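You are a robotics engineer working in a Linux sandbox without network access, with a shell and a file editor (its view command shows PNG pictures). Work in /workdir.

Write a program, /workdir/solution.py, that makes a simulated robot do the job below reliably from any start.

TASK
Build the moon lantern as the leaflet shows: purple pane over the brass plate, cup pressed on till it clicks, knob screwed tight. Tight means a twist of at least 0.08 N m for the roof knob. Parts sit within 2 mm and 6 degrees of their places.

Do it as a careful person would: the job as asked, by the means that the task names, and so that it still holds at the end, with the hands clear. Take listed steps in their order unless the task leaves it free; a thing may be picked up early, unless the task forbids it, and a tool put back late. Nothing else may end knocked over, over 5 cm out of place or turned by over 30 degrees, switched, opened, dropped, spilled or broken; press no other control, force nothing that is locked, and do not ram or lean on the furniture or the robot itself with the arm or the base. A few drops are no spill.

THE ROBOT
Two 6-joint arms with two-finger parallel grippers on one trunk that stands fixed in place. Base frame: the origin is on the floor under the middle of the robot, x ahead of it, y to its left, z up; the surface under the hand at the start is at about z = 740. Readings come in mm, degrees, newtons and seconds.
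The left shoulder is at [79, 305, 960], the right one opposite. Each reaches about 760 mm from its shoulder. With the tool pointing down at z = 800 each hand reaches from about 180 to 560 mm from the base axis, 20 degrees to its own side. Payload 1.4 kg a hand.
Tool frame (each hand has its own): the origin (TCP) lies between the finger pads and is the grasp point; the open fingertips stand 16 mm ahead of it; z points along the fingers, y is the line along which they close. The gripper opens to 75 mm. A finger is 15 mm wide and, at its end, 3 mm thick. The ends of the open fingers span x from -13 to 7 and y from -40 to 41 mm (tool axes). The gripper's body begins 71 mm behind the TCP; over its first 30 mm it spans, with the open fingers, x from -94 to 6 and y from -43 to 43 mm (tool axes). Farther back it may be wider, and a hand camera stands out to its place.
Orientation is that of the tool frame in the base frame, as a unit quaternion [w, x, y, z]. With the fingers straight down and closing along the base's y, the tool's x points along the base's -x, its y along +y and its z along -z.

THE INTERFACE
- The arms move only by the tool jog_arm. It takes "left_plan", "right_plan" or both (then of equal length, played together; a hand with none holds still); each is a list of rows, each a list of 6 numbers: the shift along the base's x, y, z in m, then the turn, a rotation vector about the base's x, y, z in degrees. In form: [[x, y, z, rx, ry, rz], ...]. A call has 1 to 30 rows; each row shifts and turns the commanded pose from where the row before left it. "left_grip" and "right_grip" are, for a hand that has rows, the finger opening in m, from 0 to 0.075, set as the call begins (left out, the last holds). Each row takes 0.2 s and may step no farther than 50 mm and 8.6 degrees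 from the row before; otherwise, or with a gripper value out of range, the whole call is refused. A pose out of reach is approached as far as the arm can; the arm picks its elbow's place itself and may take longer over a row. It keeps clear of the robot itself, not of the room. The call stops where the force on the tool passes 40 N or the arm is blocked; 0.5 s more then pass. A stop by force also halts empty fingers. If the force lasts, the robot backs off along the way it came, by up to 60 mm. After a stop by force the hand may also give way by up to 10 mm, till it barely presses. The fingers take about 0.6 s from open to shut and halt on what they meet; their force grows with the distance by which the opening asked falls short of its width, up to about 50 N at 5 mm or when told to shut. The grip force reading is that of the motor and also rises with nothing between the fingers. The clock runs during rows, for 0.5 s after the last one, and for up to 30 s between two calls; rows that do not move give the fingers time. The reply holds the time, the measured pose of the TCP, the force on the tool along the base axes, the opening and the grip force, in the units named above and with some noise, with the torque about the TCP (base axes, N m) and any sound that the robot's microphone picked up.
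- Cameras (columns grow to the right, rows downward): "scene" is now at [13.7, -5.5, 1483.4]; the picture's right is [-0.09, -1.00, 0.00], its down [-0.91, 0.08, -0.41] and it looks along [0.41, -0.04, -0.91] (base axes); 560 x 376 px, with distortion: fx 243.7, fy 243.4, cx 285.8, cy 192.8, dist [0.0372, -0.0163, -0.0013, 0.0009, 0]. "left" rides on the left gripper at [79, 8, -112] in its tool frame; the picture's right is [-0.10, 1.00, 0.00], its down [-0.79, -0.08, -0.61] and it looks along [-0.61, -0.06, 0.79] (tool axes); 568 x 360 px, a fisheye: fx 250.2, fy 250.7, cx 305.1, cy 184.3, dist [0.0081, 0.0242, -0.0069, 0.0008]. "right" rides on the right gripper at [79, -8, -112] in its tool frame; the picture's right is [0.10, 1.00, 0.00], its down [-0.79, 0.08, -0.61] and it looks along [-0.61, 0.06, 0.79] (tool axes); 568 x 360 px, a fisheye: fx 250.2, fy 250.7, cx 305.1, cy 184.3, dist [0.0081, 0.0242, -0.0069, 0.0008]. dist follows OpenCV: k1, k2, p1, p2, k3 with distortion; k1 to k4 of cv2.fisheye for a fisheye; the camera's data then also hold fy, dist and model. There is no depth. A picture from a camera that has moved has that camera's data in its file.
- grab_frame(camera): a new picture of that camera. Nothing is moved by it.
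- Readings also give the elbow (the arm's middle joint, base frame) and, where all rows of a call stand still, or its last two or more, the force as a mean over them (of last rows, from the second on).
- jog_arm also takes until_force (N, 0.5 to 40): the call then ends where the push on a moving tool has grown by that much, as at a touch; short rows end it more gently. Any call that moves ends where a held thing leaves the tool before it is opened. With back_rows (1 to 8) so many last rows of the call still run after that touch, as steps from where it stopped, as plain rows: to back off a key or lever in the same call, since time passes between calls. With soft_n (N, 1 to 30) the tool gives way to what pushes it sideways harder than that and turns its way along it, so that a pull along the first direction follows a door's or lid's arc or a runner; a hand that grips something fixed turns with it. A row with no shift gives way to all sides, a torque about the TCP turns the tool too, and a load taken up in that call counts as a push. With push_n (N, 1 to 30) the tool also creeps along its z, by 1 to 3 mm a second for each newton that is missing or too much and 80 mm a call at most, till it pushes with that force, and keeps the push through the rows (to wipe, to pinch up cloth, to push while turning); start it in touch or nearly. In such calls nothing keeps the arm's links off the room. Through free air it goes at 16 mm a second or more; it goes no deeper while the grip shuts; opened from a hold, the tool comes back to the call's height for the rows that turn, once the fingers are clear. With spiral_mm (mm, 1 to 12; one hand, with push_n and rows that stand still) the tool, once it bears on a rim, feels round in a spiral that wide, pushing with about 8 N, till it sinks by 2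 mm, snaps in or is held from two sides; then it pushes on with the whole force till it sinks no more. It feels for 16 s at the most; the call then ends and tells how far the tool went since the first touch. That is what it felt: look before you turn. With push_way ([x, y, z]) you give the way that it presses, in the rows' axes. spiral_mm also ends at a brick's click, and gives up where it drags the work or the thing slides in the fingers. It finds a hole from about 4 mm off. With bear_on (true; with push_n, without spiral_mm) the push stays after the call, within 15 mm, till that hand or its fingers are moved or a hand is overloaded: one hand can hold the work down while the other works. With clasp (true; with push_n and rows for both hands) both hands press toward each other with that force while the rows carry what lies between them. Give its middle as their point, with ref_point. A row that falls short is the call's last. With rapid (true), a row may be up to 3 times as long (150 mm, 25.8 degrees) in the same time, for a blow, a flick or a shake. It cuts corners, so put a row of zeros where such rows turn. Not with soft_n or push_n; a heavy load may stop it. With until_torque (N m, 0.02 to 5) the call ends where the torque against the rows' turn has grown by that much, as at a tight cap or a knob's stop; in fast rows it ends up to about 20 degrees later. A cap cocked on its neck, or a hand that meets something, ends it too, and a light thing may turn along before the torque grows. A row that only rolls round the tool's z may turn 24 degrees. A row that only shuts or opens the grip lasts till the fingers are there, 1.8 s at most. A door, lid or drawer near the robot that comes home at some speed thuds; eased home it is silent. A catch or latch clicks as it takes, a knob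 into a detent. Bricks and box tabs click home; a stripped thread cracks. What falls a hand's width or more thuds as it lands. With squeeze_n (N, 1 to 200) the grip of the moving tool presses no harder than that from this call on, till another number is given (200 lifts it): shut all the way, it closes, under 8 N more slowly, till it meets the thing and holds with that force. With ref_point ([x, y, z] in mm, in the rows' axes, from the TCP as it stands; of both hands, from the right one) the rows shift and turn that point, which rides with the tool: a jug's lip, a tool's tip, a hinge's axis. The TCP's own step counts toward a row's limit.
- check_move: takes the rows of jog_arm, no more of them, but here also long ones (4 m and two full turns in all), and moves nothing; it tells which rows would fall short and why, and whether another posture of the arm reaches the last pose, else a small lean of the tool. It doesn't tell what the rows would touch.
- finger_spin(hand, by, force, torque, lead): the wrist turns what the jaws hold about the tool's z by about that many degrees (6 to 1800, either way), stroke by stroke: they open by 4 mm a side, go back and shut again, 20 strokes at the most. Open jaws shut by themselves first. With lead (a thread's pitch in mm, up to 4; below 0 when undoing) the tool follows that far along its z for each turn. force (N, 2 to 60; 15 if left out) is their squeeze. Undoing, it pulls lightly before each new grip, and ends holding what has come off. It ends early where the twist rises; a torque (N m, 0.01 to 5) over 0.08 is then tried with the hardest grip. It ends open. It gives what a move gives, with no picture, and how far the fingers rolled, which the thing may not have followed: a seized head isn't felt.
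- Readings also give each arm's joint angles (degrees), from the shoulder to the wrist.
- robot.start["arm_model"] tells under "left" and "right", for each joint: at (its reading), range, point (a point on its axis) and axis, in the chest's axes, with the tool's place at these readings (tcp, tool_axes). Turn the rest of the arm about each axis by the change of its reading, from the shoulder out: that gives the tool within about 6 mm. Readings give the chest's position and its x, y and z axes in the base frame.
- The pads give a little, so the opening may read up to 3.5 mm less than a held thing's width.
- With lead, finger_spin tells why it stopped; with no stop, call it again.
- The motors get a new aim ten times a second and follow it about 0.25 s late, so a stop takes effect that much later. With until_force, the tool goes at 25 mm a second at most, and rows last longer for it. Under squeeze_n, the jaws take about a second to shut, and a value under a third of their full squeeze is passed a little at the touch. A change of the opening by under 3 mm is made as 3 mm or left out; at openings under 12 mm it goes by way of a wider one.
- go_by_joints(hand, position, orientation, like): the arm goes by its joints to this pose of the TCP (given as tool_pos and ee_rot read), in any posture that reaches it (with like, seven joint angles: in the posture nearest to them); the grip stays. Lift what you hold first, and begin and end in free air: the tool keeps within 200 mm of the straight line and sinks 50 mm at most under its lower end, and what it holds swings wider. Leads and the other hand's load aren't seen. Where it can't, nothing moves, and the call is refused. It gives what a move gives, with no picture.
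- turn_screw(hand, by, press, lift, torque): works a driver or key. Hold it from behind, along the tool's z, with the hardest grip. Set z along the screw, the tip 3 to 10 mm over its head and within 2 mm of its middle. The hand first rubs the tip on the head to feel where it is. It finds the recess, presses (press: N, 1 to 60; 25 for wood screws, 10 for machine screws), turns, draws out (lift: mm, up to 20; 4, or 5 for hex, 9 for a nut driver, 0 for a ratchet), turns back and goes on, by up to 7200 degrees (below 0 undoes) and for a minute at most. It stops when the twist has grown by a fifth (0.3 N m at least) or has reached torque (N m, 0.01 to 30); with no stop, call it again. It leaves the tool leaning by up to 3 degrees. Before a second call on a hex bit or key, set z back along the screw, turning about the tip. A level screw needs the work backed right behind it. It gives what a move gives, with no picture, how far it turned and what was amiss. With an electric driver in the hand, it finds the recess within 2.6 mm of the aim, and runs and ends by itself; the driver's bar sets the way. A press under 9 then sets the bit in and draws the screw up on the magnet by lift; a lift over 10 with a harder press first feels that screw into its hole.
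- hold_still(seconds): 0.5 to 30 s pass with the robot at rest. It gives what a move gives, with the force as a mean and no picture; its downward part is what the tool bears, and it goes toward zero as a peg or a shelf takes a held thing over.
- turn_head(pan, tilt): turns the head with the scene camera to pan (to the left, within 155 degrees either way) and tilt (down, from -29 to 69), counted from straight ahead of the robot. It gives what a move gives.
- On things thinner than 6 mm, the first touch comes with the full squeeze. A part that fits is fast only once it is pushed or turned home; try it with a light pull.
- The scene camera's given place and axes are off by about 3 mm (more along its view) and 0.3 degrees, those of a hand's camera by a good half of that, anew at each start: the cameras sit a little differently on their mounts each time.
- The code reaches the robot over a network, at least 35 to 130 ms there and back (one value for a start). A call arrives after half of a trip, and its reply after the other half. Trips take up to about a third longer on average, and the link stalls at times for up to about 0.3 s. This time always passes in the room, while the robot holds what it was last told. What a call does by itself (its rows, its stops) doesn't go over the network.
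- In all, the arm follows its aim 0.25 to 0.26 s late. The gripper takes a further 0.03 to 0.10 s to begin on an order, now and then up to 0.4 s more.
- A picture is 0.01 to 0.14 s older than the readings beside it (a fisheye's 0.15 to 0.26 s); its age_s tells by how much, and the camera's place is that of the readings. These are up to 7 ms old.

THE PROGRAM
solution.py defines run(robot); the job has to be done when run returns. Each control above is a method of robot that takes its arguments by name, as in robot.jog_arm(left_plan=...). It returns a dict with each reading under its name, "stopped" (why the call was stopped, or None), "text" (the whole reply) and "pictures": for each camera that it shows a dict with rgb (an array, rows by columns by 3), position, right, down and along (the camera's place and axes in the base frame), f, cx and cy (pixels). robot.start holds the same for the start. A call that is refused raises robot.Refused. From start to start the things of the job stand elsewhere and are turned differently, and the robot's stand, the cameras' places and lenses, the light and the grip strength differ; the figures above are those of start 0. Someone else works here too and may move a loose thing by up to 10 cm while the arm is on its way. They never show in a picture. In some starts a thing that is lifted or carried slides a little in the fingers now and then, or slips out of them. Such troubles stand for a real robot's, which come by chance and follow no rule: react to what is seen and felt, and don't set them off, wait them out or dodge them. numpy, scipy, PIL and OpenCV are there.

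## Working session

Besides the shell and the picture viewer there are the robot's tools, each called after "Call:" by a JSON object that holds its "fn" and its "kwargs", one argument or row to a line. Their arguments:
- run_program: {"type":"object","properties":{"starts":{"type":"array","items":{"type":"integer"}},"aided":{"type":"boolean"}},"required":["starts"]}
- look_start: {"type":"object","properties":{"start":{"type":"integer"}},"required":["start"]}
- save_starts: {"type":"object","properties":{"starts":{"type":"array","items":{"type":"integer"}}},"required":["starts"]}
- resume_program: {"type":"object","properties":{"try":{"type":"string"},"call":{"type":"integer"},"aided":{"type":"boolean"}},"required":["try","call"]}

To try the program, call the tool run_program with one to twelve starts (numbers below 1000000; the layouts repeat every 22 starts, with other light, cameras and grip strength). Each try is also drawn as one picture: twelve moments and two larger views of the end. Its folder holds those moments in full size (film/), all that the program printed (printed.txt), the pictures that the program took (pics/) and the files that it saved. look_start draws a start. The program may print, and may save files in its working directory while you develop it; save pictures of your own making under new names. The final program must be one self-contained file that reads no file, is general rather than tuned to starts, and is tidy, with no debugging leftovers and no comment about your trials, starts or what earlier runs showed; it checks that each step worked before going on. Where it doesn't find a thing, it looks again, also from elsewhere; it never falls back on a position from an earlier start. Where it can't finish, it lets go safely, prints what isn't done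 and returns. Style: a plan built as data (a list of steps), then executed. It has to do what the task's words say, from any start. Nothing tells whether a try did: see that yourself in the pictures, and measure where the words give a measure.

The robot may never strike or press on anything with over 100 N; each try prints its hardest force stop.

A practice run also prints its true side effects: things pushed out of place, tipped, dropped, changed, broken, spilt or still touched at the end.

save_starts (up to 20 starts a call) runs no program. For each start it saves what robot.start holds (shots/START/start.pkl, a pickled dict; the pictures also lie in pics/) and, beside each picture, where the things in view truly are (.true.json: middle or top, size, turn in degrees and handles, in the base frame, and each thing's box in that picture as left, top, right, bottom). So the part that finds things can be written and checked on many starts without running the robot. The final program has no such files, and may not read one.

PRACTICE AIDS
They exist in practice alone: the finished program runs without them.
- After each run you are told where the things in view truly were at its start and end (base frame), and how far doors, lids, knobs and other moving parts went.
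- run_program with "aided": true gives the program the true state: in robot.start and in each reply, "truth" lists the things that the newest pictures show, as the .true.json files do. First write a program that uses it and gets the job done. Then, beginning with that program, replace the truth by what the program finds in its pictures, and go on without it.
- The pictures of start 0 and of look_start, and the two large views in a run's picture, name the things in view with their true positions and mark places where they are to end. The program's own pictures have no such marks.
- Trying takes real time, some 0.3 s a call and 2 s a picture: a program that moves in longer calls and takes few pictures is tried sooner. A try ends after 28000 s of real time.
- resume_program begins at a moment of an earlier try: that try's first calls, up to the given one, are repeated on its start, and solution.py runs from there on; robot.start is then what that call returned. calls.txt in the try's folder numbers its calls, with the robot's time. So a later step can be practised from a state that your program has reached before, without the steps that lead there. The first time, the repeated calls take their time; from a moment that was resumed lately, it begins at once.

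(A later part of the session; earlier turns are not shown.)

```bash
cd /workdir && cat src/g_plan.py
```

```text
# ---------------------------------------------------------------- room to move

FINGER_SKIN = [(side, shape.skin(8)) for side, shape in FINGERS]
PALM_SKIN, CAMERA_SKIN = PALM.skin(16), CAMERA.skin(16)
SKINS = {name: shape_of(name).skin(25 if name in FIXTURES else 10) for name in NAMES}
KNUCKLES = np.array([[-94, 0, -63], [100, 0, -100], [95, 0, -135]])  # the corners of a hand that a lean brings lowest
FAR = 30.0
LIFTS = np.radians([[0, -a, b, a - b - c, 0, 0] for a, b, c in
                    ((0, 0, 0), (7, 0, 3), (14, 3, 5), (22, 8, 6), (32, 16, 6), (44, 28, 4), (20, 22, -10), (30, 5, 20))])


class Room:
    """The room that an arm has among the things, with its fingers at some width and perhaps with a load."""

    def __init__(self, belief, hand, width, load=None, skip=(), extra=(), other=True):
        self.belief, self.hand, self.chain = belief, hand, belief.arms[hand].chain
        self.bodies = [(np.eye(4), STAND), *belief.bodies(skip), *extra]
        if other:
            self.bodies += belief.arm_bodies(HANDS[hand == "left"])
        self.backs = [inv(place) for place, _ in self.bodies]
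        parts = [(skin + [0, side * width / 2, 0], 0) for side, skin in FINGER_SKIN]
        parts += [(PALM_SKIN, 4), (apply(belief.arms[hand].mount, CAMERA_SKIN), 4)] + ([(load, 0)] if load is not None else [])
        self.skin = np.vstack([points for points, _ in parts])
        self.margin = np.concatenate([np.full(len(points), margin) for points, margin in parts] + [np.full(12, 50)])

    def clearance(self, postures):
        joints, _, tools = self.belief.links(self.hand, postures)
        links = [joints[:, k] + share * (joints[:, k + 1] - joints[:, k])
                 for k, count in ((2, 9), (3, 3)) for share in np.linspace(0, 1, count)]
        points = np.concatenate([self.skin @ tools[:, :3, :3].swapaxes(1, 2) + tools[:, None, :3, 3], np.stack(links, 1)], 1)
        least = np.minimum((points[..., 2] - self.margin).min(1) - TABLE, FAR)
        low, high = points.min(1) - FAR - 20, points.max(1) + FAR + 20
        for (place, shape), back in zip(self.bodies, self.backs):
            corners = apply(place, np.vstack(shape.corners))
            near = np.flatnonzero(((corners.min(0) < high) & (corners.max(0) > low)).all(1))
            if len(near):
                local = apply(back, points[near])
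                rows, columns = np.nonzero((np.abs(local - shape.middle) - (shape.box[1] - shape.middle)).max(2) < FAR + self.margin)
                np.minimum.at(least, near[rows], shape.distance(local[rows, columns]) - self.margin[columns])
        return least

    def path(self, start, goal, want=22.0):
        """A short way by straight joint moves that keeps clear of everything, and by how much it misses that."""
        ends = self.clearance(np.array([start, goal]))
        tips = self.chain.tool(np.array([start, goal]))[:, :3, 3]
        known = {}

        def shortfall(a, b):
            key = a.tobytes() + b.tobytes()
            if key not in known:
                postures = np.linspace(a, b, 2 + int(np.abs(b - a) @ [18, 18, 14, 9, 7, 5]))
                gone = norm(self.chain.tool(postures)[:, None, :3, 3] - tips, axis=2)
                need = np.minimum(want, (ends - 2 + 0.15 * gone).min(1))
                known[key] = max(0, (need - self.clearance(postures)).max()) + 100 * (self.chain.room(b) < 2 and b is not goal)
            return known[key]

        ways = [[start] + [start + a] * bool(a.any()) + [goal + b] * bool(b.any()) + [goal] for a in LIFTS for b in LIFTS]
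        ways.sort(key=lambda way: norm(np.diff(way, axis=0) * [2, 2, 1.5, 1, 0.5, 0.3], axis=1).sum())
        best = (np.inf, None)
        for way in ways:
            miss = 0
            for a, b in sorted(zip(way, way[1:]), key=lambda leg: norm(leg[1] - leg[0])):
                miss = max(miss, shortfall(a, b))
                if miss >= best[0]:
                    break
            best = min(best, (miss, way[1:]), key=lambda option: option[0])
            if best[0] == 0:
                break
        return best[1], best[0]


# ---------------------------------------------------------------- grasps

ROUND, SQUARE, LEANS = range(0, 360, 15), range(0, 360, 90), (-12, 0, 10, 20, 30, 40, 45, 50)
SIDEWAYS = [side * lean for side in (1, -1) for lean in (45, 53, 60, 75, 90, 105, 120, 135)]
LOOSE = 6.0  # a grasp that costs this much or more only serves to move a thing about


def grasps(points, turns, leans=LEANS, back=0.0):
    """Tool poses in a thing's frame, each with its cost, from points with theirs."""
    return [(point @ turn(z=a) @ turn(y=180 - lean) @ shift(z=-back), cost + ((lean - 12) / 25) ** 2 * (not back))
            for point, cost in points for a in turns for lean in leans]


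def heights(*levels, step):
    return [(shift(z=z), abs(z - levels[0]) / step) for z in levels]


class Grip:
    """How a kind of thing is held: its width there, the fingers' room at each side, how far it is lifted out."""

    def __init__(self, width, gap, lift, options):
        self.width, self.gap, self.lift = width, gap, lift
        self.poses, self.costs = map(np.array, zip(*options))
        self.firm = (self.costs < LOOSE) & (self.poses[:, 2, 2] < 0.1)


GRIPS = {
    "cup": Grip(44, 14, 15, grasps(heights(19, 22, step=10), ROUND)),
    "base": Grip(44, 14, 15, grasps(heights(DECK + 19, DECK + 22, step=10), ROUND)),
    "candle": Grip(36.5, 14, 15, grasps(heights(36, 44, step=10), ROUND)),
    "post": Grip(20, 9, 26, grasps(heights(58, 72, 88, step=30), SQUARE)),
    "pane": Grip(4, 11, 30, grasps(heights(82, 76, 88, step=20), (0, 180))),
    "crown": Grip(30, 11, 15, grasps([(quarter @ shift(y=-45) @ point, cost) for quarter in QUARTERS
                                      for point, cost in heights(18, 20, step=6)], (0, 180))),
    "roof": Grip(27.7, 12, 15, grasps(heights(52, 55, step=10), SQUARE)),
    "knob": Grip(28, 12, 15, grasps(heights(13, step=1), range(0, 360, 30), [0] + SIDEWAYS, 7)
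                 + grasps([(shift(z=15) @ turn(x=a), LOOSE + abs(a) / 40) for a in (-80, -50, -25, 25, 50, 80)], (0, 180), SIDEWAYS, 7)),
}
HANDLES = {kind: Grip(GRIPS[kind].width, GRIPS[kind].gap, 0, grasps(heights(50, 65, step=30), turns))
           for kind, turns in (("post", SQUARE), ("pane", (0, 180)))}


def raised(poses, height):
    return poses + pose(np.zeros((3, 3)), height * UP) * [[1], [1], [1], [0]]


def skin_of(belief, name):
    """Points all over a thing and its contents, in its own frame."""
    return np.vstack([apply(inv(belief.pose(name)) @ belief.pose(n), SKINS[n]) for n in belief.family(name)])


def backing(belief, name, grasp):
    """How far a tool has to draw back for its fingertips to be clear of the thing."""
    points = apply(inv(grasp), skin_of(belief, name))
    return float(26 - points[(points[:, 0] > -30) & (points[:, 0] < 16), 2].min())


def strain(belief, hand, *tools):
    """A cost for postures near the arm's limits, infinite beyond them."""
    total = 0
    for tool in tools:
        q, room = belief.solve(hand, tool)
        reach = np.hypot(tool[..., 0, 3] + 30, np.minimum(np.abs(tool[..., 1, 3]), 60))
        total = np.maximum(total, np.where((room > 2) & (reach > 225), 6 / np.maximum(room, 2) + (q[..., 4] / 0.8) ** 2, np.inf))
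    return total


def squeeze_cost(room, tools):
    """A cost for how little room a hand has in these poses and on its way out of them."""
    least = np.minimum(*[room.clearance(room.belief.solve(room.hand, tools @ shift(z=-back))[0]) for back in (0, 30)])
    return np.where(least > 1.5, 3 / np.maximum(least, 1.5), np.inf)


def reach_costs(belief, grip, hand, places, rise, able=True):
    """For each place of a thing and each grasp: what it costs to hold it there, to raise it and to draw back."""
    axes = np.einsum("pi,gij->pgj", places[:, 2, :3], grip.poses[:, :3, :3])
    lowest = places[:, None, 2, 3] + places[:, 2, :3] @ grip.poses[:, :3, 3].T + (axes @ KNUCKLES.T).min(2)
    rows, columns = np.nonzero((np.abs(axes[..., 1]) < 0.2) & (axes[..., 2] < 0.1) & (lowest > TABLE + 6) & able)
    tools, costs = places[rows] @ grip.poses[columns], np.full(axes.shape[:2], np.inf)
    costs[rows, columns] = strain(belief, hand, tools, raised(tools, rise), tools @ shift(z=-42))
    return costs + (axes[..., 1] / 0.15) ** 2 + 2 * (1 + axes[..., 2]) ** 2


def pick_costs(belief, name, hand, grip=None, **scene):
    """The cost of each grasp of a thing where it is."""
    grip, place = grip or GRIPS[kind(name)], belief.pose(name)
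    costs = grip.costs + reach_costs(belief, grip, hand, place[None], grip.lift)[0]
    able = np.flatnonzero(np.isfinite(costs))
    if len(able):
        costs[able] += squeeze_cost(Room(belief, hand, grip.width + 2 * grip.gap, other=False, **scene), place @ grip.poses[able])
    return costs


def seat_costs(belief, name, hand, goals, able=True):
    """For each of a part's places in the lantern and each grasp: what it costs to set it in."""
    grip = GRIPS[kind(name)]
    return reach_costs(belief, grip, hand, goals, FITS[kind(name)].entry + 20, able & grip.firm)


Transfer = namedtuple("Transfer", "cost hand grasp goal", defaults=(np.inf, None, None, None))


def best_transfer(belief, name, goals, onward=None):
    """The cheapest way to take a thing to one of the goals.

    The goals are its places in the lantern, or, where their onward costs are given, places on the table."""
    grip, options, best = GRIPS[kind(name)], [], Transfer()
    for hand in HANDS:
        costs = pick_costs(belief, name, hand)
        if onward is None:
            total = costs + seat_costs(belief, name, hand, goals, np.isfinite(costs))
        else:
            total = costs + reach_costs(belief, grip, hand, goals, 20, np.isfinite(costs)) + onward[:, None]
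        for flat in np.argsort(total, axis=None)[:200]:
            goal, grasp = np.unravel_index(flat, total.shape)
            options.append(Transfer(total[goal, grasp], hand, grip.poses[grasp], goal))
    for option in sorted(options, key=lambda option: option.cost):
        if option.cost + 0.6 >= best.cost:
            break
        goal = goals[option.goal]
        room = Room(belief, option.hand, grip.width + 12, skip=belief.family(name), extra=[(goal, shape_of(name))], other=False)
        cost = option.cost + squeeze_cost(room, goal @ option.grasp[None])[0]
        if cost < best.cost:
            best = option._replace(cost=cost)
    return best


ARCS = np.array([[g for g, _ in grasps(heights(13, step=1), range(720, 0, -10), [lean], 7)] for lean in (0, 15, 30)])


def best_arc(belief, place):
    """The cheapest way to turn the knob: a transfer whose grasp is the run of grasps that one stroke goes through."""
    best = Transfer()
    for hand in HANDS:
        for lean, able in enumerate(strain(belief, hand, place @ ARCS, place @ ARCS @ shift(z=-20)) < 1.7):
            ends = np.flatnonzero(np.diff(np.r_[0, able, 0])).reshape(-1, 2)
            for first, last in ends[ends[:, 1] - ends[:, 0] > 4]:
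                cost = 30 / min(last - first, 22) + 1.5 * lean
                if cost < best.cost:
                    best = Transfer(cost, hand, ARCS[lean, first:last][:22])
    return best


VIEWS = np.array([g for back in (80, 130) for g, _ in grasps(heights(0, step=1), ROUND, (0, 15, 30, 45), back)])


def viewpoints(belief, point, skip=()):
    """Hands and tool poses for a close and open view of a point: the best first, then ones well apart from it."""
    options, tools = [], shift(*point) @ VIEWS
    bodies = [(place, shape, 3) for place, shape in [(np.eye(4), STAND), *belief.bodies(skip)]]
    for hand in HANDS:
        costs = strain(belief, hand, tools) + norm(VIEWS[:, :3, 3], axis=1) / 60 + 3 * (1 + VIEWS[:, 2, 2])
        able = np.flatnonzero(np.isfinite(costs))
        if len(able):
            clear = Room(belief, hand, 75, other=False).clearance(belief.solve(hand, tools[able])[0])
            options += [(costs[k] + 30 / c, hand, tools[k]) for k, c in zip(able, clear) if c > 20]
    eyes = []
    for _, hand, tool in sorted(options, key=lambda option: option[0]):
        eye = (tool @ belief.arms[hand].mount)[:3, 3]
        if all(norm(eye - other) > 90 for other in eyes) and not hidden(eye, point[None], bodies)[0]:
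            eyes.append(eye)
            yield hand, tool


# ---------------------------------------------------------------- places on the table

def distance_map(bodies):
    """How far each cell of the grid is from the ground that the bodies cover."""
    free = np.ones(GRID[0].shape, np.uint8)
    for place, shape in bodies:
        cv2.fillConvexPoly(free, cv2.convexHull(cells_of(apply(place, np.vstack(shape.corners))).astype(np.int32)), 0)
    return CELL * cv2.distanceTransform(free, cv2.DIST_L2, 5)


def cells_of(points):
    return np.rint((points[..., :2] - [GRID[0][0, 0], GRID[1][0, 0]]) / CELL).astype(int)


def least_under(distances, places, name):
    """The least value of a map under a thing, for each of its places."""
    cells = cells_of(SKINS[name] @ places[:, :3, :3].swapaxes(1, 2) + places[:, None, :3, 3])
    return distances[cells[..., 1].clip(0, len(distances) - 1), cells[..., 0].clip(0, distances.shape[1] - 1)].min(1)


def resting_places(belief, name, table, keep_out=(), count=50):
    """Poses in which a thing can be put down on free table, and a cost for how crowded each is."""
    radius = norm(np.vstack(shape_of(name).corners)[:, :2], axis=1).max() + 8 * (name == "knob")
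    room = np.minimum(distance_map(belief.bodies(belief.family(name))), distance_map(keep_out) - 35) - radius
    spans = [np.hypot(GRID[0] - arm.chain.origin[0], GRID[1] - arm.chain.origin[1]) for arm in belief.arms.values()]
    crowding = np.where((room > 8) & (table > radius), 25 / np.clip(room, 8, 60), np.inf)
    merit = crowding + np.abs(np.minimum(*spans) - 370) / 100 + np.maximum(*spans) / 400 + np.maximum(270 - GRID[0], 0) / 20
    places, costs = [], []
    for _ in range(count):
        cell = np.unravel_index(merit.argmin(), merit.shape)
        if np.isfinite(merit[cell]):
            for rest, _, _ in RESTS[name]:
                spot, centred = shift(GRID[0][cell], GRID[1][cell], TABLE), shift(*-apply(rest, shape_of(name).middle)[:2]) @ rest
                places += [spot @ turn(z=yaw) @ centred for yaw in range(0, 360, 30)]
                costs += [crowding[cell] + max(270 - GRID[0][cell], 0) / 30] * 12
            merit[np.hypot(GRID[0] - GRID[0][cell], GRID[1] - GRID[1][cell]) < 45] = np.inf
    return np.reshape(places, (-1, 4, 4)), np.array(costs)


def onward_costs(belief, name, places, crowding, home):
    """What it costs to get a thing home from each place, at once or by way of another; home has each grasp's cost there."""
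    grip = GRIPS[kind(name)]
    there = np.hstack([reach_costs(belief, grip, hand, places, 20) + grip.costs for hand in HANDS]) + crowding[:, None]
    direct = (there + np.hstack(home)).min(1)
    return crowding + np.minimum(direct, 4 + (there + (there + direct[:, None]).min(0)).min(1))


def places_of(name, base):
    """A part's places in a lantern whose base has this pose."""
    parent, offsets = SEATS[name]
    return (base if parent == "base" else places_of(parent, base)[0]) @ offsets


def free_seats(belief, name):
    """Which of a part's places no other part has taken."""
    parent, offsets = SEATS[name]
    taken = [belief.seat[n][0][:3, 3] for n in belief.children(parent) if kind(n) == kind(name) and n != name]
    return np.array([all(norm(offset[:3, 3] - other) > 10 for other in taken) for offset in offsets])


def fitting_costs(belief, names, sites):
    """For each of some like parts, each pose of the base and each place in it: the cost of the best hand and grasp.

    A grasp that is not to be had where the part is counts as dear, as the part or its rack can be moved first."""
    grip, goals, costs = GRIPS[kind(names[0])], sites[:, None] @ places_of(names[0], np.eye(4)), []
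    for hand in HANDS:
        nearer = (belief.pose(names[0])[1, 3] > 0) == (hand == "left")
        detour = 4 if names[0] in RESTS else 10 if nearer else np.inf
        picks = np.array([np.minimum(pick_costs(belief, name, hand), grip.costs + detour) for name in names])
        seats = seat_costs(belief, names[0], hand, goals.reshape(-1, 4, 4), np.isfinite(picks).any(0))
        costs.append((picks[:, None] + seats).min(2).reshape(len(names), len(sites), -1))
    return np.where(free_seats(belief, names[0]), np.minimum(*costs).clip(0, 100), 1000)


def building_costs(belief, names, sites):
    """What it costs to fit these parts, for each pose of the base."""
    total, posts = np.zeros(len(sites)), [name for name in names if name in POSTS]
    for name in set(names) - set(posts):
        total += fitting_costs(belief, [name], sites)[0].min(1)
    if posts:
        total += [costs[linear_sum_assignment(costs)].sum() for costs in fitting_costs(belief, posts, sites).swapaxes(0, 1)]
    return total


def clearing_costs(belief, name, places, table):
    """What it costs to stand a thing in each place: fixtures and the table's rim forbid, loose parts have to go first."""
    rim = least_under(table, places, name)
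    costs = np.where(rim > 0, 10 / rim.clip(4, 40), np.inf)
    for other in set(belief.local) - set(belief.parent) - {name}:
        gap = least_under(distance_map([(belief.pose(other), shape_of(other))]), places, name)
        fixed = other in FIXTURES or other == "base"
        costs += np.where(gap > 10, 40 / gap.clip(4, 80), np.inf) if fixed else np.interp(gap, [15, 60], [3, 0])
    return costs


def lantern_sites(belief, table, parts):
    """The better poses for the base, its present one first, with what each costs to clear and to build on."""
    here, yaws = belief.pose("base"), range(-45, 45, 15)
    spots = [shift(x, y, TABLE) for x in range(300, 480, 15) for y in range(-150, 151, 20)]
    sites = np.array([here] + [spot @ turn(z=yaw_of(here) + yaw) for spot in spots for yaw in yaws])
    costs = clearing_costs(belief, "base", sites, table) + np.abs(sites[:, 1, 3]) / 100
    costs[0] = min(costs[0], 10) - 3
    costs += np.repeat([best_arc(belief, places_of("knob", spot)[0]).cost for spot in [here] + spots], [1] + [len(yaws)] * len(spots))
    chosen = np.r_[0, 1 + np.argsort(costs[1:])[:200]]
    return sites[chosen], costs[chosen] + building_costs(belief, parts, sites[chosen])


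NUDGES = [(shift(size * np.cos(a), size * np.sin(a)), turn(z=yaw), size / 40 + abs(yaw) / 25) for yaw in (0, -12, 12, -23, 23)
          for size, a in [(0, 0)] + [(size, a) for size in (20, 38) for a in np.radians([90, 135, 180, 225, 270])]]


def best_nudge(belief, name, rack, home, table):
    """Where, not far from its home, a rack is best slid to for a thing to come within reach, and the gain."""
    saved, base = belief.copy(), belief.pose("base")[None]
    places = np.array([belief.pose(rack)] + [move @ home @ spin for move, spin, _ in NUDGES])
    costs = clearing_costs(belief, rack, places, table) + np.array([0] + [1 + cost for _, _, cost in NUDGES])
    costs[0] = min(costs[0], 10)
    for k in np.flatnonzero(np.isfinite(costs)):
        belief.put(rack, places[k], np.zeros(6))
        if name in belief.children(rack):
            costs[k] += building_costs(belief, belief.children(rack), base)[0]
        else:
            costs[k] += 2 * min(20, *[pick_costs(belief, name, hand).min() for hand in HANDS])
    belief.restore(saved)
    return places[costs.argmin()], costs[0] - costs.min()


def best_handle(belief, rack, place):
    """The best way to slide a rack to a place by a part that stands in it; the transfer's goal is that part."""
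    best = Transfer()
    for name in belief.children(rack):
        grip, seat = HANDLES[kind(name)], belief.seat[name][0]
        for hand in HANDS:
            costs = pick_costs(belief, name, hand, grip) + reach_costs(belief, grip, hand, (place @ seat)[None], 0)[0]
            if costs.min() + norm(seat[:2, 3]) / 40 < best.cost:
                best = Transfer(costs.min() + norm(seat[:2, 3]) / 40, hand, grip.poses[costs.argmin()], name)
    return best
```

```bash
cd /workdir && cat src/j_build.py; cat devhead.py xlib.py x8.py mk.py
```

```text
# ---------------------------------------------------------------- the job

HEAD_VIEWS = ((0, 62), (25, 52), (-25, 52))
FIRST_VIEWS = [(hand, shift(x, side * y, z) @ turn(z=side * yaw) @ turn(y=lean)) for hand, side in zip(HANDS, (1, -1))
               for x, y, z, yaw, lean in ((330, 380, 970, 15, 175), (360, 110, 960, -25, 168))]
SEARCH_POINTS = np.array([[x, y, TABLE + 70] for x in (290, 520) for y in (0, 220, -220, 440, -440)])
ANYWHERE = np.ones(GRID[0].shape, bool)


def around(point, radius):
    return np.hypot(GRID[0] - point[0], GRID[1] - point[1]) < radius


class Builder(Hands):
    """The steps of the job. Each one can be begun again after a trouble."""

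    def __init__(self, robot):
        super().__init__(robot)
        self.homes, self.turned = {}, 0.0

    # ---- finding

    def outlooks(self, points):
        """Names one camera after another, each brought to where it has a new view of the table."""
        for hand in HANDS:
            self.stand_by(hand)
        for pan, tilt in HEAD_VIEWS:
            self.robot.turn_head(pan=pan, tilt=tilt)
            yield "scene"
        for point in points:
            for hand, tool in islice(viewpoints(self.belief, point, self.belief.holder), 1):
                self.travel(hand, tool, want=40)
                yield hand

    def stand_by(self, hand):
        if self.held(hand):
            tool = self.belief.tool(hand)
            self.travel(hand, shift(*([340, 260 * self.arms[hand].chain.side, 950] - tool[:3, 3])) @ tool)
        else:
            self.park(hand)

    def locate(self, name):
        """Finds a thing anew, wherever it is on the table."""
        last = [self.belief.middle(name) + 70 * UP] if name in self.belief.local else []
        for camera in self.outlooks([*last, *SEARCH_POINTS]):
            if self.eyes.discover(self.eyes.look(camera, skip=self.belief.family(name)), name, ANYWHERE):
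                note("LOCATED", name, camera, self.belief.middle(name))  #D
                return
        raise Trouble(f"the {name} is nowhere to be seen")

    def inspect(self, name):
        """Finds from close by how a thing lies."""
        belief = self.belief
        for hand, tool in islice(viewpoints(belief, belief.middle(name), belief.family(name)), 3):
            self.travel(hand, tool)
            if self.eyes.discover(self.eyes.look(hand, 420, belief.family(name)), name, around(belief.middle(name), 60)):
                note("inspected", name, belief.pose(name)[:3, 2], [t for t in truths(self.arms[hand].reply, belief.pose(name), 30).split()])  #D
                return
        raise Trouble(f"the {name} is not where it was")

    def survey(self, _):
        """Finds all things from the head, and then learns the arms' errors from how the hands' cameras see them."""
        belief, eyes = self.belief, self.eyes

        def discover_all(sight):
            for name in RESTS:
                if name not in belief.local:
                    eyes.discover(sight, name, ANYWHERE)

        for camera in self.outlooks([]):
            sight = eyes.look(camera)
            if eyes.table is None:
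                eyes.map_table(sight)
            discover_all(sight)
            if all(name in belief.local for name in RESTS):
                break
        for hand, tool in FIRST_VIEWS:
            self.travel(hand, tool, want=40)
            discover_all(eyes.look(hand))
        for name in RESTS:
            if name not in belief.local and name != "leaflet":
                self.locate(name)
        self.homes = {rack: belief.pose(rack) for rack in FIXTURES[1:]}

    # ---- making things reachable

    def relay(self, name, site, keep_out, beat=np.inf):
        """Puts a loose part down where it is easier to take to the lantern, unless that costs more than beat."""
        belief = self.belief
        places, crowding = resting_places(belief, name, self.eyes.table, keep_out)
        home = [seat_costs(belief, name, hand, places_of(name, site)).min(0) for hand in HANDS]
        transfer = best_transfer(belief, name, places, onward_costs(belief, name, places, crowding, home))
        note("RELAY", name, transfer.cost, transfer.hand, transfer.hand and places[transfer.goal][:3, 3], "beat", beat)  #D
        if transfer.cost + 1 >= beat:
            return False
        self.pick(name, transfer.hand, transfer.grasp)
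        self.put_down(name, places[transfer.goal])
        return True

    def clear(self, name, place, site):
        """Sets aside the loose parts that are in the way of a thing's new place, or of the lantern that will stand there."""
        belief, body = self.belief, (place, LANTERN if name == "base" else shape_of(name))
        for other in SEATS:
            if other not in belief.parent:
                gap = least_under(distance_map([body]), belief.pose(other)[None], other)[0]
                shut_in = gap < 90 and name == "base" and other != "candle" and min(
                    pick_costs(belief, other, hand, skip=belief.family(name), extra=[body]).min() for hand in HANDS) > LOOSE
                if gap < 15 or shut_in:
                    if other == "knob":
                        self.inspect(other)
                    if not self.relay(other, site, [body, (site, LANTERN)]) and gap < 8:
                        raise Trouble(f"the {other} cannot be set aside")

    def nudge(self, name):
        """Slides a rack a little, if that brings a thing within reach."""
        belief = self.belief
        racks = [belief.parent[name]] if name in belief.parent else [rack for rack in self.homes if belief.children(rack)]
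        options = [(*best_nudge(belief, name, rack, self.homes[rack], self.eyes.table), rack) for rack in racks]
        for place, gain, rack in sorted(options, key=lambda option: -option[1])[:1]:
            note("NUDGE", rack, gain, untwist(inv(belief.pose(rack)) @ place) * [1, 1, 1, 57, 57, 57])  #D
            if gain > 1:
                self.clear(rack, place, belief.pose("base"))
                self.slide(rack, place)
                return True
        return False

    def site(self, name):
        """Carries the base, by its cup, to where both arms can work on it."""
        belief = self.belief
        sites, costs = lantern_sites(belief, self.eyes.table, [part for part in SEATS if "base" != belief.root(part)])
        k = costs.argmin()
        note("SITE", costs[0], costs[k], sites[k][:3, 3], yaw_of(sites[k]))  #D
        self.clear(name, sites[k], sites[k])
        if k:
            near = np.flatnonzero((norm(sites[:, :2, 3] - sites[k][:2, 3], axis=1) < 1) & (costs < costs[k] + 1))
            transfer = best_transfer(belief, name, sites[near], costs[near])
            if not transfer.hand:
                raise Trouble("the base cannot be carried")
            self.pick(name, transfer.hand, transfer.grasp)
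            self.put_down(name, sites[near[transfer.goal]])

    # ---- building

    def seats_for(self, name):
        """A part's free places. A post is given the socket that leaves good ones for the others."""
        belief, offsets = self.belief, SEATS[name][1]
        if name not in POSTS or name in belief.holder:
            return offsets[free_seats(belief, name)]
        posts = [name] + [post for post in POSTS if post != name and belief.root(post) != "base"]
        return offsets[linear_sum_assignment(fitting_costs(belief, posts, belief.pose("base")[None])[:, 0])[1][:1]]

    def fetch(self, name):
        """Takes a part up in a grasp that suits one of its places, and gives that place."""
        belief = self.belief
        for _ in range(5):
            if name == "knob":
                self.inspect(name)
            offsets, base = self.seats_for(name), belief.pose("base")
            transfer = best_transfer(belief, name, belief.pose(SEATS[name][0]) @ offsets)
            note("PLAN", name, transfer.cost, transfer.hand, transfer.hand and 180 - tilt_of(transfer.grasp))  #D
            if name in belief.parent:
                mates = belief.children(belief.parent[name])
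                dear = transfer.cost > 10 or building_costs(belief, mates, base[None])[0] > 9 + 1.5 * len(mates)
                if dear and self.nudge(name):
                    continue
            elif transfer.cost > LOOSE and (self.relay(name, base, [(base, LANTERN)], transfer.cost)
                                            or not transfer.hand and self.nudge(name)):
                continue
            if transfer.hand:
                self.pick(name, transfer.hand, transfer.grasp)
                return offsets[transfer.goal]
            break
        raise Trouble(f"the {name} is out of reach")

    def mount(self, name):
        belief, parent = self.belief, SEATS[name][0]
        if belief.parent.get(name) != parent:
            self.insert(name, parent, self.held_seat(name) if name in belief.holder else self.fetch(name))

    def held_seat(self, name):
        belief, hand, offsets = self.belief, self.belief.holder[name], self.seats_for(name)
        tools = belief.pose(SEATS[name][0]) @ offsets @ inv(belief.pose(name)) @ belief.tool(hand)
        return offsets[strain(belief, hand, tools, raised(tools, FITS[kind(name)].entry + 20)).argmin()]

    def tighten(self, name):
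        """Turns the knob down in long strokes, then in short ones until it has resisted twice."""
        belief = self.belief
        cost, hand, arc, _ = best_arc(belief, shift(*belief.pose(name)[:3, 3]))
        if not hand:
            raise Trouble("the knob is out of reach")
        note("ARC", cost, hand, len(arc))  #D
        self.reach(name, hand, inv(belief.pose(name)) @ shift(*belief.pose(name)[:3, 3]) @ arc[0])
        at, firm = 0, 0
        while firm < 2:
            left = 360 * THREAD / PITCH - self.turned
            if left < -720:
                raise Trouble("the knob does not get tight")
            count = int(np.clip(left / 10 - 3, 3, len(arc) - 1))
            first = min(at, len(arc) - 1 - count)
            tools = shift(*belief.pose(name)[:3, 3]) @ arc
            if first < at:
                self.arms[hand].follow(belief.solve(hand, tools[first:at][::-1])[0], pace=0.9)
            if norm((belief.tool(hand) - tools[first])[:3, 3]) > 3.5:
                self.come_in(hand, self.posture(hand, tools[first]), tools[first][:3, 3], -UP, 10)
            resisted = self.stroke(name, hand, tools[first:first + count + 1])
            at = int(norm((tools - belief.tool(hand))[:, :3, :3], axis=(1, 2)).argmin())
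            self.turned += 10 * (at - first)
            firm += resisted and left < 360
            belief.join(name, "roof", shift(z=CHIMNEY + max(THREAD - PITCH * self.turned / 360, 0)), PLAY[name])
        self.draw_back(name, hand)

    def finish(self, _):
        for hand in HANDS:
            self.park(hand)

    # ---- after a trouble

    def recover(self):
        """Gets the hands clear, and finds again whatever is not seen where it was."""
        belief = self.belief
        for hand, arm in self.arms.items():
            name, tool = self.held(hand), belief.tool(hand)
            if name and not self.holds(name, hand):
                belief.forget(name)
            if self.held(hand):
                self.glide(hand, shift(z=25) @ tool, free=False)
            elif norm(tool[:3, 3] - PARKED[hand][:3, 3]) > 60:
                arm.grip(min(arm.width + 16, 75) if arm.reply[hand + "_gripper_force"] > 3 else arm.width)
                self.glide(hand, tool @ shift(z=-45), free=False)
        camera = next(self.outlooks([]))
        roots = [name for name in RESTS if name != "leaflet" and name not in belief.parent and name not in belief.holder]
        for name in roots:
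            if name in belief.local:
                belief.loosen(name, spread(2, 2, 0, 0, 0, 1))
        matches = self.eyes.look(camera).matches
        note("RECOVER", {n: round(matches.get(n, -1), 2) for n in roots})  #D
        for name in roots:
            if name not in belief.local or matches.get(name, 1) < 0.6:
                self.locate(name)


PLAN = [
    (Builder.survey, "parts"),
    (Builder.mount, "cup"),
    (Builder.site, "base"),
    (Builder.mount, "candle"),
    *[(Builder.mount, post) for post in POSTS],
    *[(Builder.mount, pane) for pane in ("purple", "orange", "yellow", "teal")],
    (Builder.mount, "crown"),
    (Builder.mount, "roof"),
    (Builder.mount, "knob"),
    (Builder.tighten, "knob"),
    (Builder.finish, "lantern"),
]
ATTEMPTS = 4


def carry_out(builder, plan):
    """Works through the plan. Gives the steps that are left undone."""
    for index, (step, name) in enumerate(plan):
        for attempt in range(ATTEMPTS):
            try:
                if attempt:
                    builder.recover()
                step(builder, name)
                mark(f"{step.__name__} {name}")  #D
                break
            except (Trouble, builder.robot.Refused) as trouble:
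                note("TROUBLE", trouble, truths(builder.arms["left"].reply, np.eye(4), 0))  #D
                print(f"{step.__name__} {name}: {trouble}")
        else:
            return plan[index:]
    return []


def run(robot):
    builder = Builder(robot)
    undone = carry_out(builder, PLAN)
    print("Not done: " + ", ".join(f"{step.__name__} {name}" for step, name in undone) if undone else "The lantern is built.")


# ---- dev
import pickle, time
LOG = []; SHORT = []
def note(*a):
    with open("notes.txt", "a") as f: print("[%d]" % CALLS[0], *[str(np.round(x, 1).tolist()).replace(" ", "") if isinstance(x, np.ndarray) else round(x, 2) if isinstance(x, float) else x for x in a], file=f)
CALLS = [0]
class Rec:
    def __init__(s, r): s.r = r; s.start = r.start; s.Refused = r.Refused
    def __getattr__(s, n):
        def call(**kw):
            r = getattr(s.r, n)(**kw); CALLS[0] += 1
            LOG.append((CALLS[0], n, kw, {k: v for k, v in r.items() if k != "pictures"}))
            odd = [l for l in r["text"].split("\n") if not l.startswith(("left_", "right_", "chest", "head pan", "time_s", "left joints", "right joints", "stops so far"))]
            if odd and n != "grab_frame": note("   >>", n, odd)
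            return r
        return call
def state(h):
    b = h.belief
    return dict(b={k: v for k, v in b.__dict__.items() if k != "arms"}, e={k: v for k, v in h.eyes.__dict__.items() if k not in ("robot", "belief")},
                a={n: {k: (v.__dict__ if k == "chain" else v) for k, v in a.__dict__.items() if k not in ("robot", "belief", "reply")} for n, a in h.arms.items()},
                h={k: v for k, v in h.__dict__.items() if k not in ("robot", "arms", "belief", "eyes")}, calls=CALLS[0])
def revive(cls, robot, st):
    h = cls.__new__(cls); h.robot = robot; h.arms = {}; h.__dict__.update(st["h"])
    h.belief = Belief.__new__(Belief); h.belief.__dict__.update(st["b"], arms=h.arms)
    h.eyes = Eyes.__new__(Eyes); h.eyes.__dict__.update(st["e"], robot=robot, belief=h.belief)
    for n, d in st["a"].items():
        a = h.arms[n] = Arm.__new__(Arm); a.__dict__.update(d, robot=robot, belief=h.belief); a.chain = Chain.__new__(Chain); a.chain.__dict__.update(d["chain"])
    CALLS[0] = st["calls"]
    return h
CUR = [None]
def mark(tag):
    os.makedirs("st", exist_ok=True); pickle.dump(state(CUR[0]), open("st/m%03d.pkl" % CALLS[0], "wb")); note("==== MARK", tag, "cpu %d" % time.process_time())
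_sight = Eyes.sight
def _s(self, camera, reply=None):
    if reply: return _sight(self, camera, reply)
    st = pickle.dumps(state(CUR[0])) if CUR[0] else None
    s = _sight(self, camera); p = s.picture
    if st:
        os.makedirs("st", exist_ok=True)
        pickle.dump((st, camera, dict(rgb=p.rgb, f=p.focal[0], fy=p.focal[1], cx=p.centre[0], cy=p.centre[1], dist=p.lens, model="fisheye" if p.fisheye else "", right=p.told[:3, 0], down=p.told[:3, 1], along=p.told[:3, 2], position=p.told[:3, 3])), open("st/p%03d.pkl" % CALLS[0], "wb"))
    return s
Eyes.sight = _s
_look = Eyes.look
def _l(self, *a, **k):
    s = _look(self, *a, **k); low = " ".join("%s %.2f" % (n, v) for n, v in s.matches.items() if v < 0.62)
    if low: note("     low:", low)
    return s
Eyes.look = _l
def truths(reply,place,r=75):
    return ' '.join('%s(%s/%d/%d)'%(t['name'].split()[-1][:4],','.join('%d'%v for v in t['centre']),t['yaw'],t['tilt']) for t in reply.get('truth',[]) if norm(np.array(t['centre'][:2])-place[:2,3])<r and t['name'] not in('battery candle','candle cup') and (t['tilt'] or t['name']!='grooved post'))
import traceback
def run(robot):
    try: main(Rec(robot))
    except Exception: note(traceback.format_exc()); print(traceback.format_exc()[-600:])
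    finally: pickle.dump(LOG,open('log.pkl','wb')); pickle.dump(SHORT,open('short.pkl','wb'))
def survey(h):
    for hand in HANDS: h.park(hand)
    h.robot.turn_head(pan=0,tilt=62); s=h.eyes.sight('scene'); h.eyes.map_table(s)
    for n in RESTS: h.eyes.discover(s,n)
    for hand,side in zip(HANDS,(1,-1)):
        for tool in (shift(330,side*380,970)@turn(z=side*15)@turn(y=175),shift(360,side*110,960)@turn(z=-side*25)@turn(y=168)):
            h.travel(hand,tool,want=40); h.eyes.look(hand)
    mark('survey')
def fetch(h,name,parent,offsets,hands=HANDS):
    b=h.belief; g=GRIPS[kind(name)]; offsets=np.array(offsets)
    cost,hand,grasp,k=best_transfer(b,name,b.pose(parent)@offsets,g.entry,hands=hands); note('plan',name,cost,hand,k,'lean',180-tilt_of(grasp),grasp[:3,3])
    h.pick(name,hand,grasp); h.lift(name,g.lift); off=offsets[k]
    h.travel(hand,h.tool_for(name,shift(z=g.entry+22)@b.pose(parent)@off)); h.look(hand); note('  hover',h.miss(name,b.pose(parent)@off))
    return hand,off
def down(h,name,parent,off,heights,**kw):
    b=h.belief; hand=b.holder[name]; a=h.arms[hand]
    for z in heights:
        h.glide(hand,h.tool_for(name,shift(z=z)@b.pose(parent)@off),free=False,**kw); pre=h.miss(name,b.pose(parent)@off)
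        b.loosen(name,spread(.5,0,.5,.3,.7,.3)); b.loosen(b.root(parent),spread(1,1,0,0,0,.5)); h.look(hand)
        note('  down',z,pre,h.miss(name,b.pose(parent)@off),'lag',np.degrees(a.aim-a.q),'F',np.array(a.reply[hand+'_contact_force']))
SPIN=[turn(z=a) for a in ROUND]
def stat(h,name,P,tag):
    b=h.belief; hand=b.holder[name]; a=h.arms[hand]; note('  '+tag,h.miss(name,P),'lag',np.degrees(a.aim-a.q),'F',np.array(a.reply[hand+'_contact_force']))
def relook(h,name,parent):
    b=h.belief; b.arm_touched(b.holder[name]); b.loosen(name,spread(.3,0,.3,.3,.5,.3)); b.loosen(b.root(parent),spread(1,1,0,0,0,.5)); h.look(b.holder[name])
def put_in(h,name,parent,off,within,forces,tries=4,bias=np.eye(4)):
    b=h.belief; hand=b.holder[name]; a=h.arms[hand]; g=GRIPS[kind(name)]; P=lambda:b.pose(parent)@off; M=lambda:shift(z=g.entry)@P()
    for t in range(tries):
        h.line_up(name,lambda:M()@bias,within); c=h.crossing(name,M())[0]; d=h.dip(name,M(),6); stat(h,name,M(),'DIP %s -> %.1f'%(c.round(1).tolist(),d))
        if d>3: break
        relook(h,name,parent); stat(h,name,M(),'seen')
    else: raise Trouble('no entry')
    z=g.entry-6
    while z>4:
        z=max(z-25,0); h.glide(hand,h.tool_for(name,shift(z=z)@P()),free=False,pace=.12); stat(h,name,P(),'down %d'%z)
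    for f in forces:
        r=a.press(f,P()[:3,3]); stat(h,name,P(),'press %d'%f)
        if 'snap' in r['text']: break
    relook(h,name,parent); stat(h,name,P(),'seen')
    h.let_go(name,parent,off); note('  after',untwist(inv(P())@b.pose(name))*[1,1,1,57,57,57]); mark(name+' done')
def truth(h,*words):
    t=h.robot.grab_frame(camera='scene').get('truth',[]); note('TRUTH',[(x['name'],x['centre'],x['yaw'],x['tilt']) for x in t if any(w in x['name'] for w in words)])

def resume(robot,run,call):
    import glob
    d=glob.glob(f'/workdir/runs/{run}*')[0]; f=d+'/st/m%03d.pkl'%call
    st=pickle.load(open(f,'rb')) if os.path.exists(f) else pickle.loads(pickle.load(open(d+'/st/p%03d.pkl'%(call+1),'rb'))[0])
    h=CUR[0]=revive(globals().get('Builder',Hands),robot,st); CALLS[0]=call
    for a in h.arms.values(): a.reply=robot.start; a.__dict__.pop('lag',0); a.__dict__.setdefault('friction',np.ones(6))
    b=h.belief
    if 'seat' not in b.__dict__: b.seat={n:(inv(b.pose(p))@b.pose(n),PLAY[kind(n)]) for n,p in b.parent.items()}
    return h,h.belief
def tr(reply,*names):
    return ' '.join('%s/%d/%d'%(','.join('%d'%v for v in t['centre']),t['yaw'],t['tilt']) for t in reply.get('truth',[]) if any(n in t['name'] for n in names) and t['centre'][1]>-200)
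def do(h,name,parent,offsets,hands=HANDS):
    b=h.belief; g=GRIPS[kind(name)]; offsets=np.array(offsets)
    cost,hand,grasp,k=best_transfer(b,name,b.pose(parent)@offsets); note('PLAN',name,cost,hand,k)
    note('lean',180-tilt_of(grasp),grasp[:3,3])
    h.pick(name,hand,grasp); h.lift(name,g.lift); mark('lifted'); h.insert(name,parent,offsets[k]); mark(name+' done'); return k
exec(open('/workdir/xlib.py').read())
def main(robot):
    h=CUR[0]=Builder(robot); undone=carry_out(h,PLAN); print('undone',len(undone))
import glob,sys,re
src=''.join(open(f).read() for f in sorted(glob.glob('/workdir/src/*.py')))
if sys.argv[1]=='final': out=re.sub(r'.*#D\n','',src)
else: out=src+open('/workdir/devhead.py').read()+open(sys.argv[1]).read()
compile(out,'solution.py','exec'); open('/workdir/solution.py','w').write(out); print(len(out.split('\n')),'lines')
```

```bash
cd /workdir && cat dev.py show.py lay.py t18.py ed.py; ls runs | tail -20; ls shots | head -40
```

```text
import glob,pickle,sys,time,io,contextlib,json
for f in sorted(glob.glob('/workdir/src/*.py')): exec(compile(open(f).read(),f,'exec'))
_l0,_s0=Eyes.look,Eyes.sight
exec(open('/workdir/devhead.py').read()); Eyes.look,Eyes.sight=_l0,_s0
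def note(*a): print(*[np.round(x,1).tolist() if isinstance(x,np.ndarray) else round(x,2) if isinstance(x,float) else x for x in a])
np.set_printoptions(precision=2,suppress=True,linewidth=220)
def save(n,im): cv2.imwrite('/workdir/v/'+n+'.png',np.ascontiguousarray(im[...,::-1]))
def rundir(r): return glob.glob(f'/workdir/runs/{r}*')[0]
def true_poses(truth):
    out={}; posts=[]; panes=[]
    for t in truth:
        n=t['name']; x,y,z=t['centre']; Y=turn(z=t['yaw'])
        if n=='roof knob': out['knob']=shift(x,y,z)@Y@turn(y=t['tilt'])@shift(z=-17.5)
        elif n=='grooved post': posts.append(shift(x,y,z-49)@Y)
        elif n=='lantern pane': panes.append(shift(x,y,z)@Y@turn(x=1)@shift(z=-49))
        elif n.split()[0] in('lantern','battery','candle','pane','post'): out[{'lantern base':'base','battery candle':'candle','lantern crown':'crown','lantern roof':'roof','candle cup':'cup','pane holder':'pane rack','post holder':'post rack'}[n]]=shift(x,y,t['foot_top_z'][0])@Y
    if len(posts)==4: out.update({f'post {i+1}':p for i,p in enumerate(posts)})
    if len(panes)==4: out.update(zip(('purple','orange','teal','yellow'),panes))
    return out
def q2R(q): return Rotation.from_quat([q[1],q[2],q[3],q[0]]).as_matrix()
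def overlay(sight,names=None,s=2,matches={}):
    p=sight.picture; b=sight.belief; im=cv2.resize((255*(p.rgb/255.)**.75).astype(np.uint8),None,fx=s,fy=s,interpolation=cv2.INTER_CUBIC); back=inv(b.camera(p.camera)[0])
    for n,o in sight.outlines(names or list(b.local)).items():
        u=(p.project(apply(back@b.pose(n),o.points))+.5)*s-.5
        for q,r in zip(u,o.rim): cv2.circle(im,tuple(np.round(q*16).astype(int)),10,(255,0,255) if r else (0,255,255),-1,cv2.LINE_AA,4)
        if n in matches: cv2.putText(im,'%.2f'%matches[n],tuple(u[u[:,1].argmin()].astype(int)),0,.5,(255,255,0) if matches[n]>.6 else (255,0,0),1,cv2.LINE_AA)
    return im
class Still:
    def __init__(s,cam,data): s.r={'pictures':{cam:data}}
    def grab_frame(s,camera): return s.r
def snap(r,call,cls=None):
    st,cam,data=pickle.load(open(rundir(r)+'/st/p%03d.pkl'%int(call),'rb')); return revive(cls or globals().get('Builder',Hands),Still(cam,data),pickle.loads(st)),cam
def marked(r,call): return revive(globals().get('Builder',Hands),None,pickle.load(open(rundir(r)+'/st/m%03d.pkl'%int(call),'rb')))
def upgrade(b):
    # old snapshot -> present state layout
    n=Belief(b.arms)
    if n.block==b.block: return
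    old=np.concatenate([np.arange(len(b.x))[s] for k,s in b.block.items() if k in n.block]); new=np.concatenate([np.arange(len(n.x))[n.block[k]] for k in b.block if k in n.block])
    n.x[new]=b.x[old]; n.cov[np.ix_(new,new)]=b.cov[np.ix_(old,old)]; b.x,b.cov,b.block,b.sizes=n.x,n.cov,n.block,n.sizes
_rv=revive
def revive(*a):
    h=_rv(*a); upgrade(h.belief); return h
# show.py run scale call[:x0,y0,x1,y1] ...   (refits from the saved state; call prefixed with r = raw)
from dev import *
sc=float(sys.argv[2]); ims=[]
for a in sys.argv[3:]:
    run=sys.argv[1]
    if '/' in a: run,a=a.split('/')
    c,_,box=a.partition(':'); h,cam=snap(run,c.lstrip('r'))
    if c[0]=='r': im=cv2.resize((255*(h.eyes.sight(cam).picture.rgb/255.)**.75).astype(np.uint8),None,fx=sc,fy=sc,interpolation=cv2.INTER_CUBIC)
    else: S=h.eyes.look(cam,420 if cam!='scene' else 1e4); im=overlay(S,s=sc,matches=S.matches)
    x0,y0,x1,y1=(int(float(v)*sc) for v in (box.split(',') if box else (0,0,560,360))); im=np.ascontiguousarray(im[y0:y1,x0:x1]); cv2.putText(im,a.split(':')[0],(3,15),0,.6,(0,255,0),2); ims.append(im)
H,W=max(i.shape[0] for i in ims),max(i.shape[1] for i in ims); ims=[np.pad(i,((0,H-i.shape[0]),(0,W-i.shape[1]),(0,0))) for i in ims]
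n=max(1,min(len(ims),1600//W))
while len(ims)%n: ims.append(ims[0]*0)
save('a',np.vstack([np.hstack(ims[i:i+n]) for i in range(0,len(ims),n)]))
from dev import *
class R0:
    def __init__(s,st): s.start=st
    def grab_frame(s,camera): return s.start
def layout(k,cls=None):
    st=pickle.load(open(f'shots/{k}/start.pkl','rb')); h=(cls or globals().get('Builder',Hands))(R0(st)); b=h.belief
    S=h.eyes.sight('scene'); h.eyes.map_table(S)
    th={}
    for f in sorted(glob.glob(f'shots/{k}/pics/*.true.json')):
        for t in json.load(open(f))['things']: th[t['name']]=t
    TP=true_poses([t for t in th.values() if t['name'] not in('grooved post','lantern pane')])
    for n,p in TP.items(): b.put(n,p,spread(1,1,0,0,0,1))
    h.eyes.discover(S,"leaflet",ANYWHERE)
    for a in h.arms.values(): a.q=b.solve(a.hand,PARKED[a.hand])[0]
    h.S=S
    return h,b
def plan_view(h,extra=(),heat=None):
    b=h.belief; im=np.dstack([(h.eyes.table>0)*v for v in (60,110,60)]).astype(np.uint8)
    if heat is not None: im[...,2]=heat
    im=cv2.resize(im,None,fx=2,fy=2,interpolation=cv2.INTER_NEAREST)
    for place,shape,c in [(b.pose(n),shape_of(n),(255,255,255) if n!='base' else (255,160,0)) for n in b.local]+[(p,s,(255,0,0)) for p,s in extra]:
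        cells=(apply(place,np.vstack(shape.corners))[:,:2]-[GRID[0][0,0],GRID[1][0,0]])/2
        cv2.polylines(im,[cv2.convexHull(np.rint(cells).astype(np.int32))],True,c,1)
    return np.ascontiguousarray(im[60:680,30:360].transpose(1,0,2)[::-1,::-1])
if __name__=='__main__':
    for k in range(22):
        h,b=layout(k); o=[]
        for n in POSTS+PANES+('cup','candle','crown','roof','knob','base'):
            if n=='base': b.join('cup','base',shift(z=DECK),PLAY['cup'])
            c=[pick_costs(b,n,hd) for hd in HANDS] if n in b.local else [np.array([-1.])]*2
            o.append(n[:2]+':'+'/'.join('%d'%np.isfinite(x).sum() for x in c))
        print(k,'edge',GRID[0][175,(h.eyes.table[175]>0).argmax()],'leaflet' in b.local,' '.join(o))
# offline dry run of the planning side: skills are replaced by belief updates
from lay import *
import dev
class Dry(Builder):
    def pick(s,name,hand,grasp): s.belief.parent.pop(name,None); s.last=(hand,grasp)
    def put_down(s,name,place): s.belief.put(name,place,spread(1,1,0,0,0,1))
    def insert(s,name,parent,off): s.belief.join(name,parent,off,PLAY[kind(name)])
    def slide(s,rack,place):
        r=best_handle(s.belief,rack,place); dev.note('slide',r.cost,r.hand,r.goal); s.belief.put(rack,place,spread(1,1,0,0,0,1))
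    def inspect(s,name): pass
    def recover(s): raise SystemExit
dev.mark=lambda t:0
dev.truths=lambda *a:''
for k in map(int,sys.argv[1:]) if sys.argv[1:] else range(22):
    h,b=layout(k,Dry); h.homes={r:b.pose(r) for r in FIXTURES[1:]}; h.robot.Refused=Trouble; out=[]; t=time.time()
    def note(*a):
        a=[np.round(x).astype(int).tolist() if isinstance(x,np.ndarray) else round(float(x),1) if isinstance(x,float) else x for x in a]
        out.append('%s:%s%s'%(a[1][:2],a[2],(a[3] or '-')[0]) if a[0]=='PLAN' else '<'+' '.join(map(str,a)).replace(', ',',')+'>')
    dev.note=note
    try: carry_out(h,PLAN[1:-2])
    except SystemExit: out.append('FAILED')
    print(k,'%.0fs'%(time.time()-t),' '.join(out),flush=True)
def edit(p,*pairs):
    s=open(p).read()
    for a,b in zip(pairs[::2],pairs[1::2]):
        assert s.count(a)==1,(p,s.count(a),a)
        s=s.replace(a,b)
    open(p,'w').write(s)
def between(p,a,b,new):
    s=open(p).read(); i=s.index(a); j=s.index(b,i+1) if b else len(s); open(p,'w').write(s[:i]+new+s[j:])
018_start0
019_start0
019_start23
019_start26
020_start0
021_start0
022_start0
023_start0
024_start0
025_start0
026_start0
027_start0
028_start1
028_start2
028_start3
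028_start4
029_start3
029_start5
029_start6
029_start7
0
1
10
11
12
13
14
15
16
17
18
19
2
20
21
3
4
5
6
7
8
9
```

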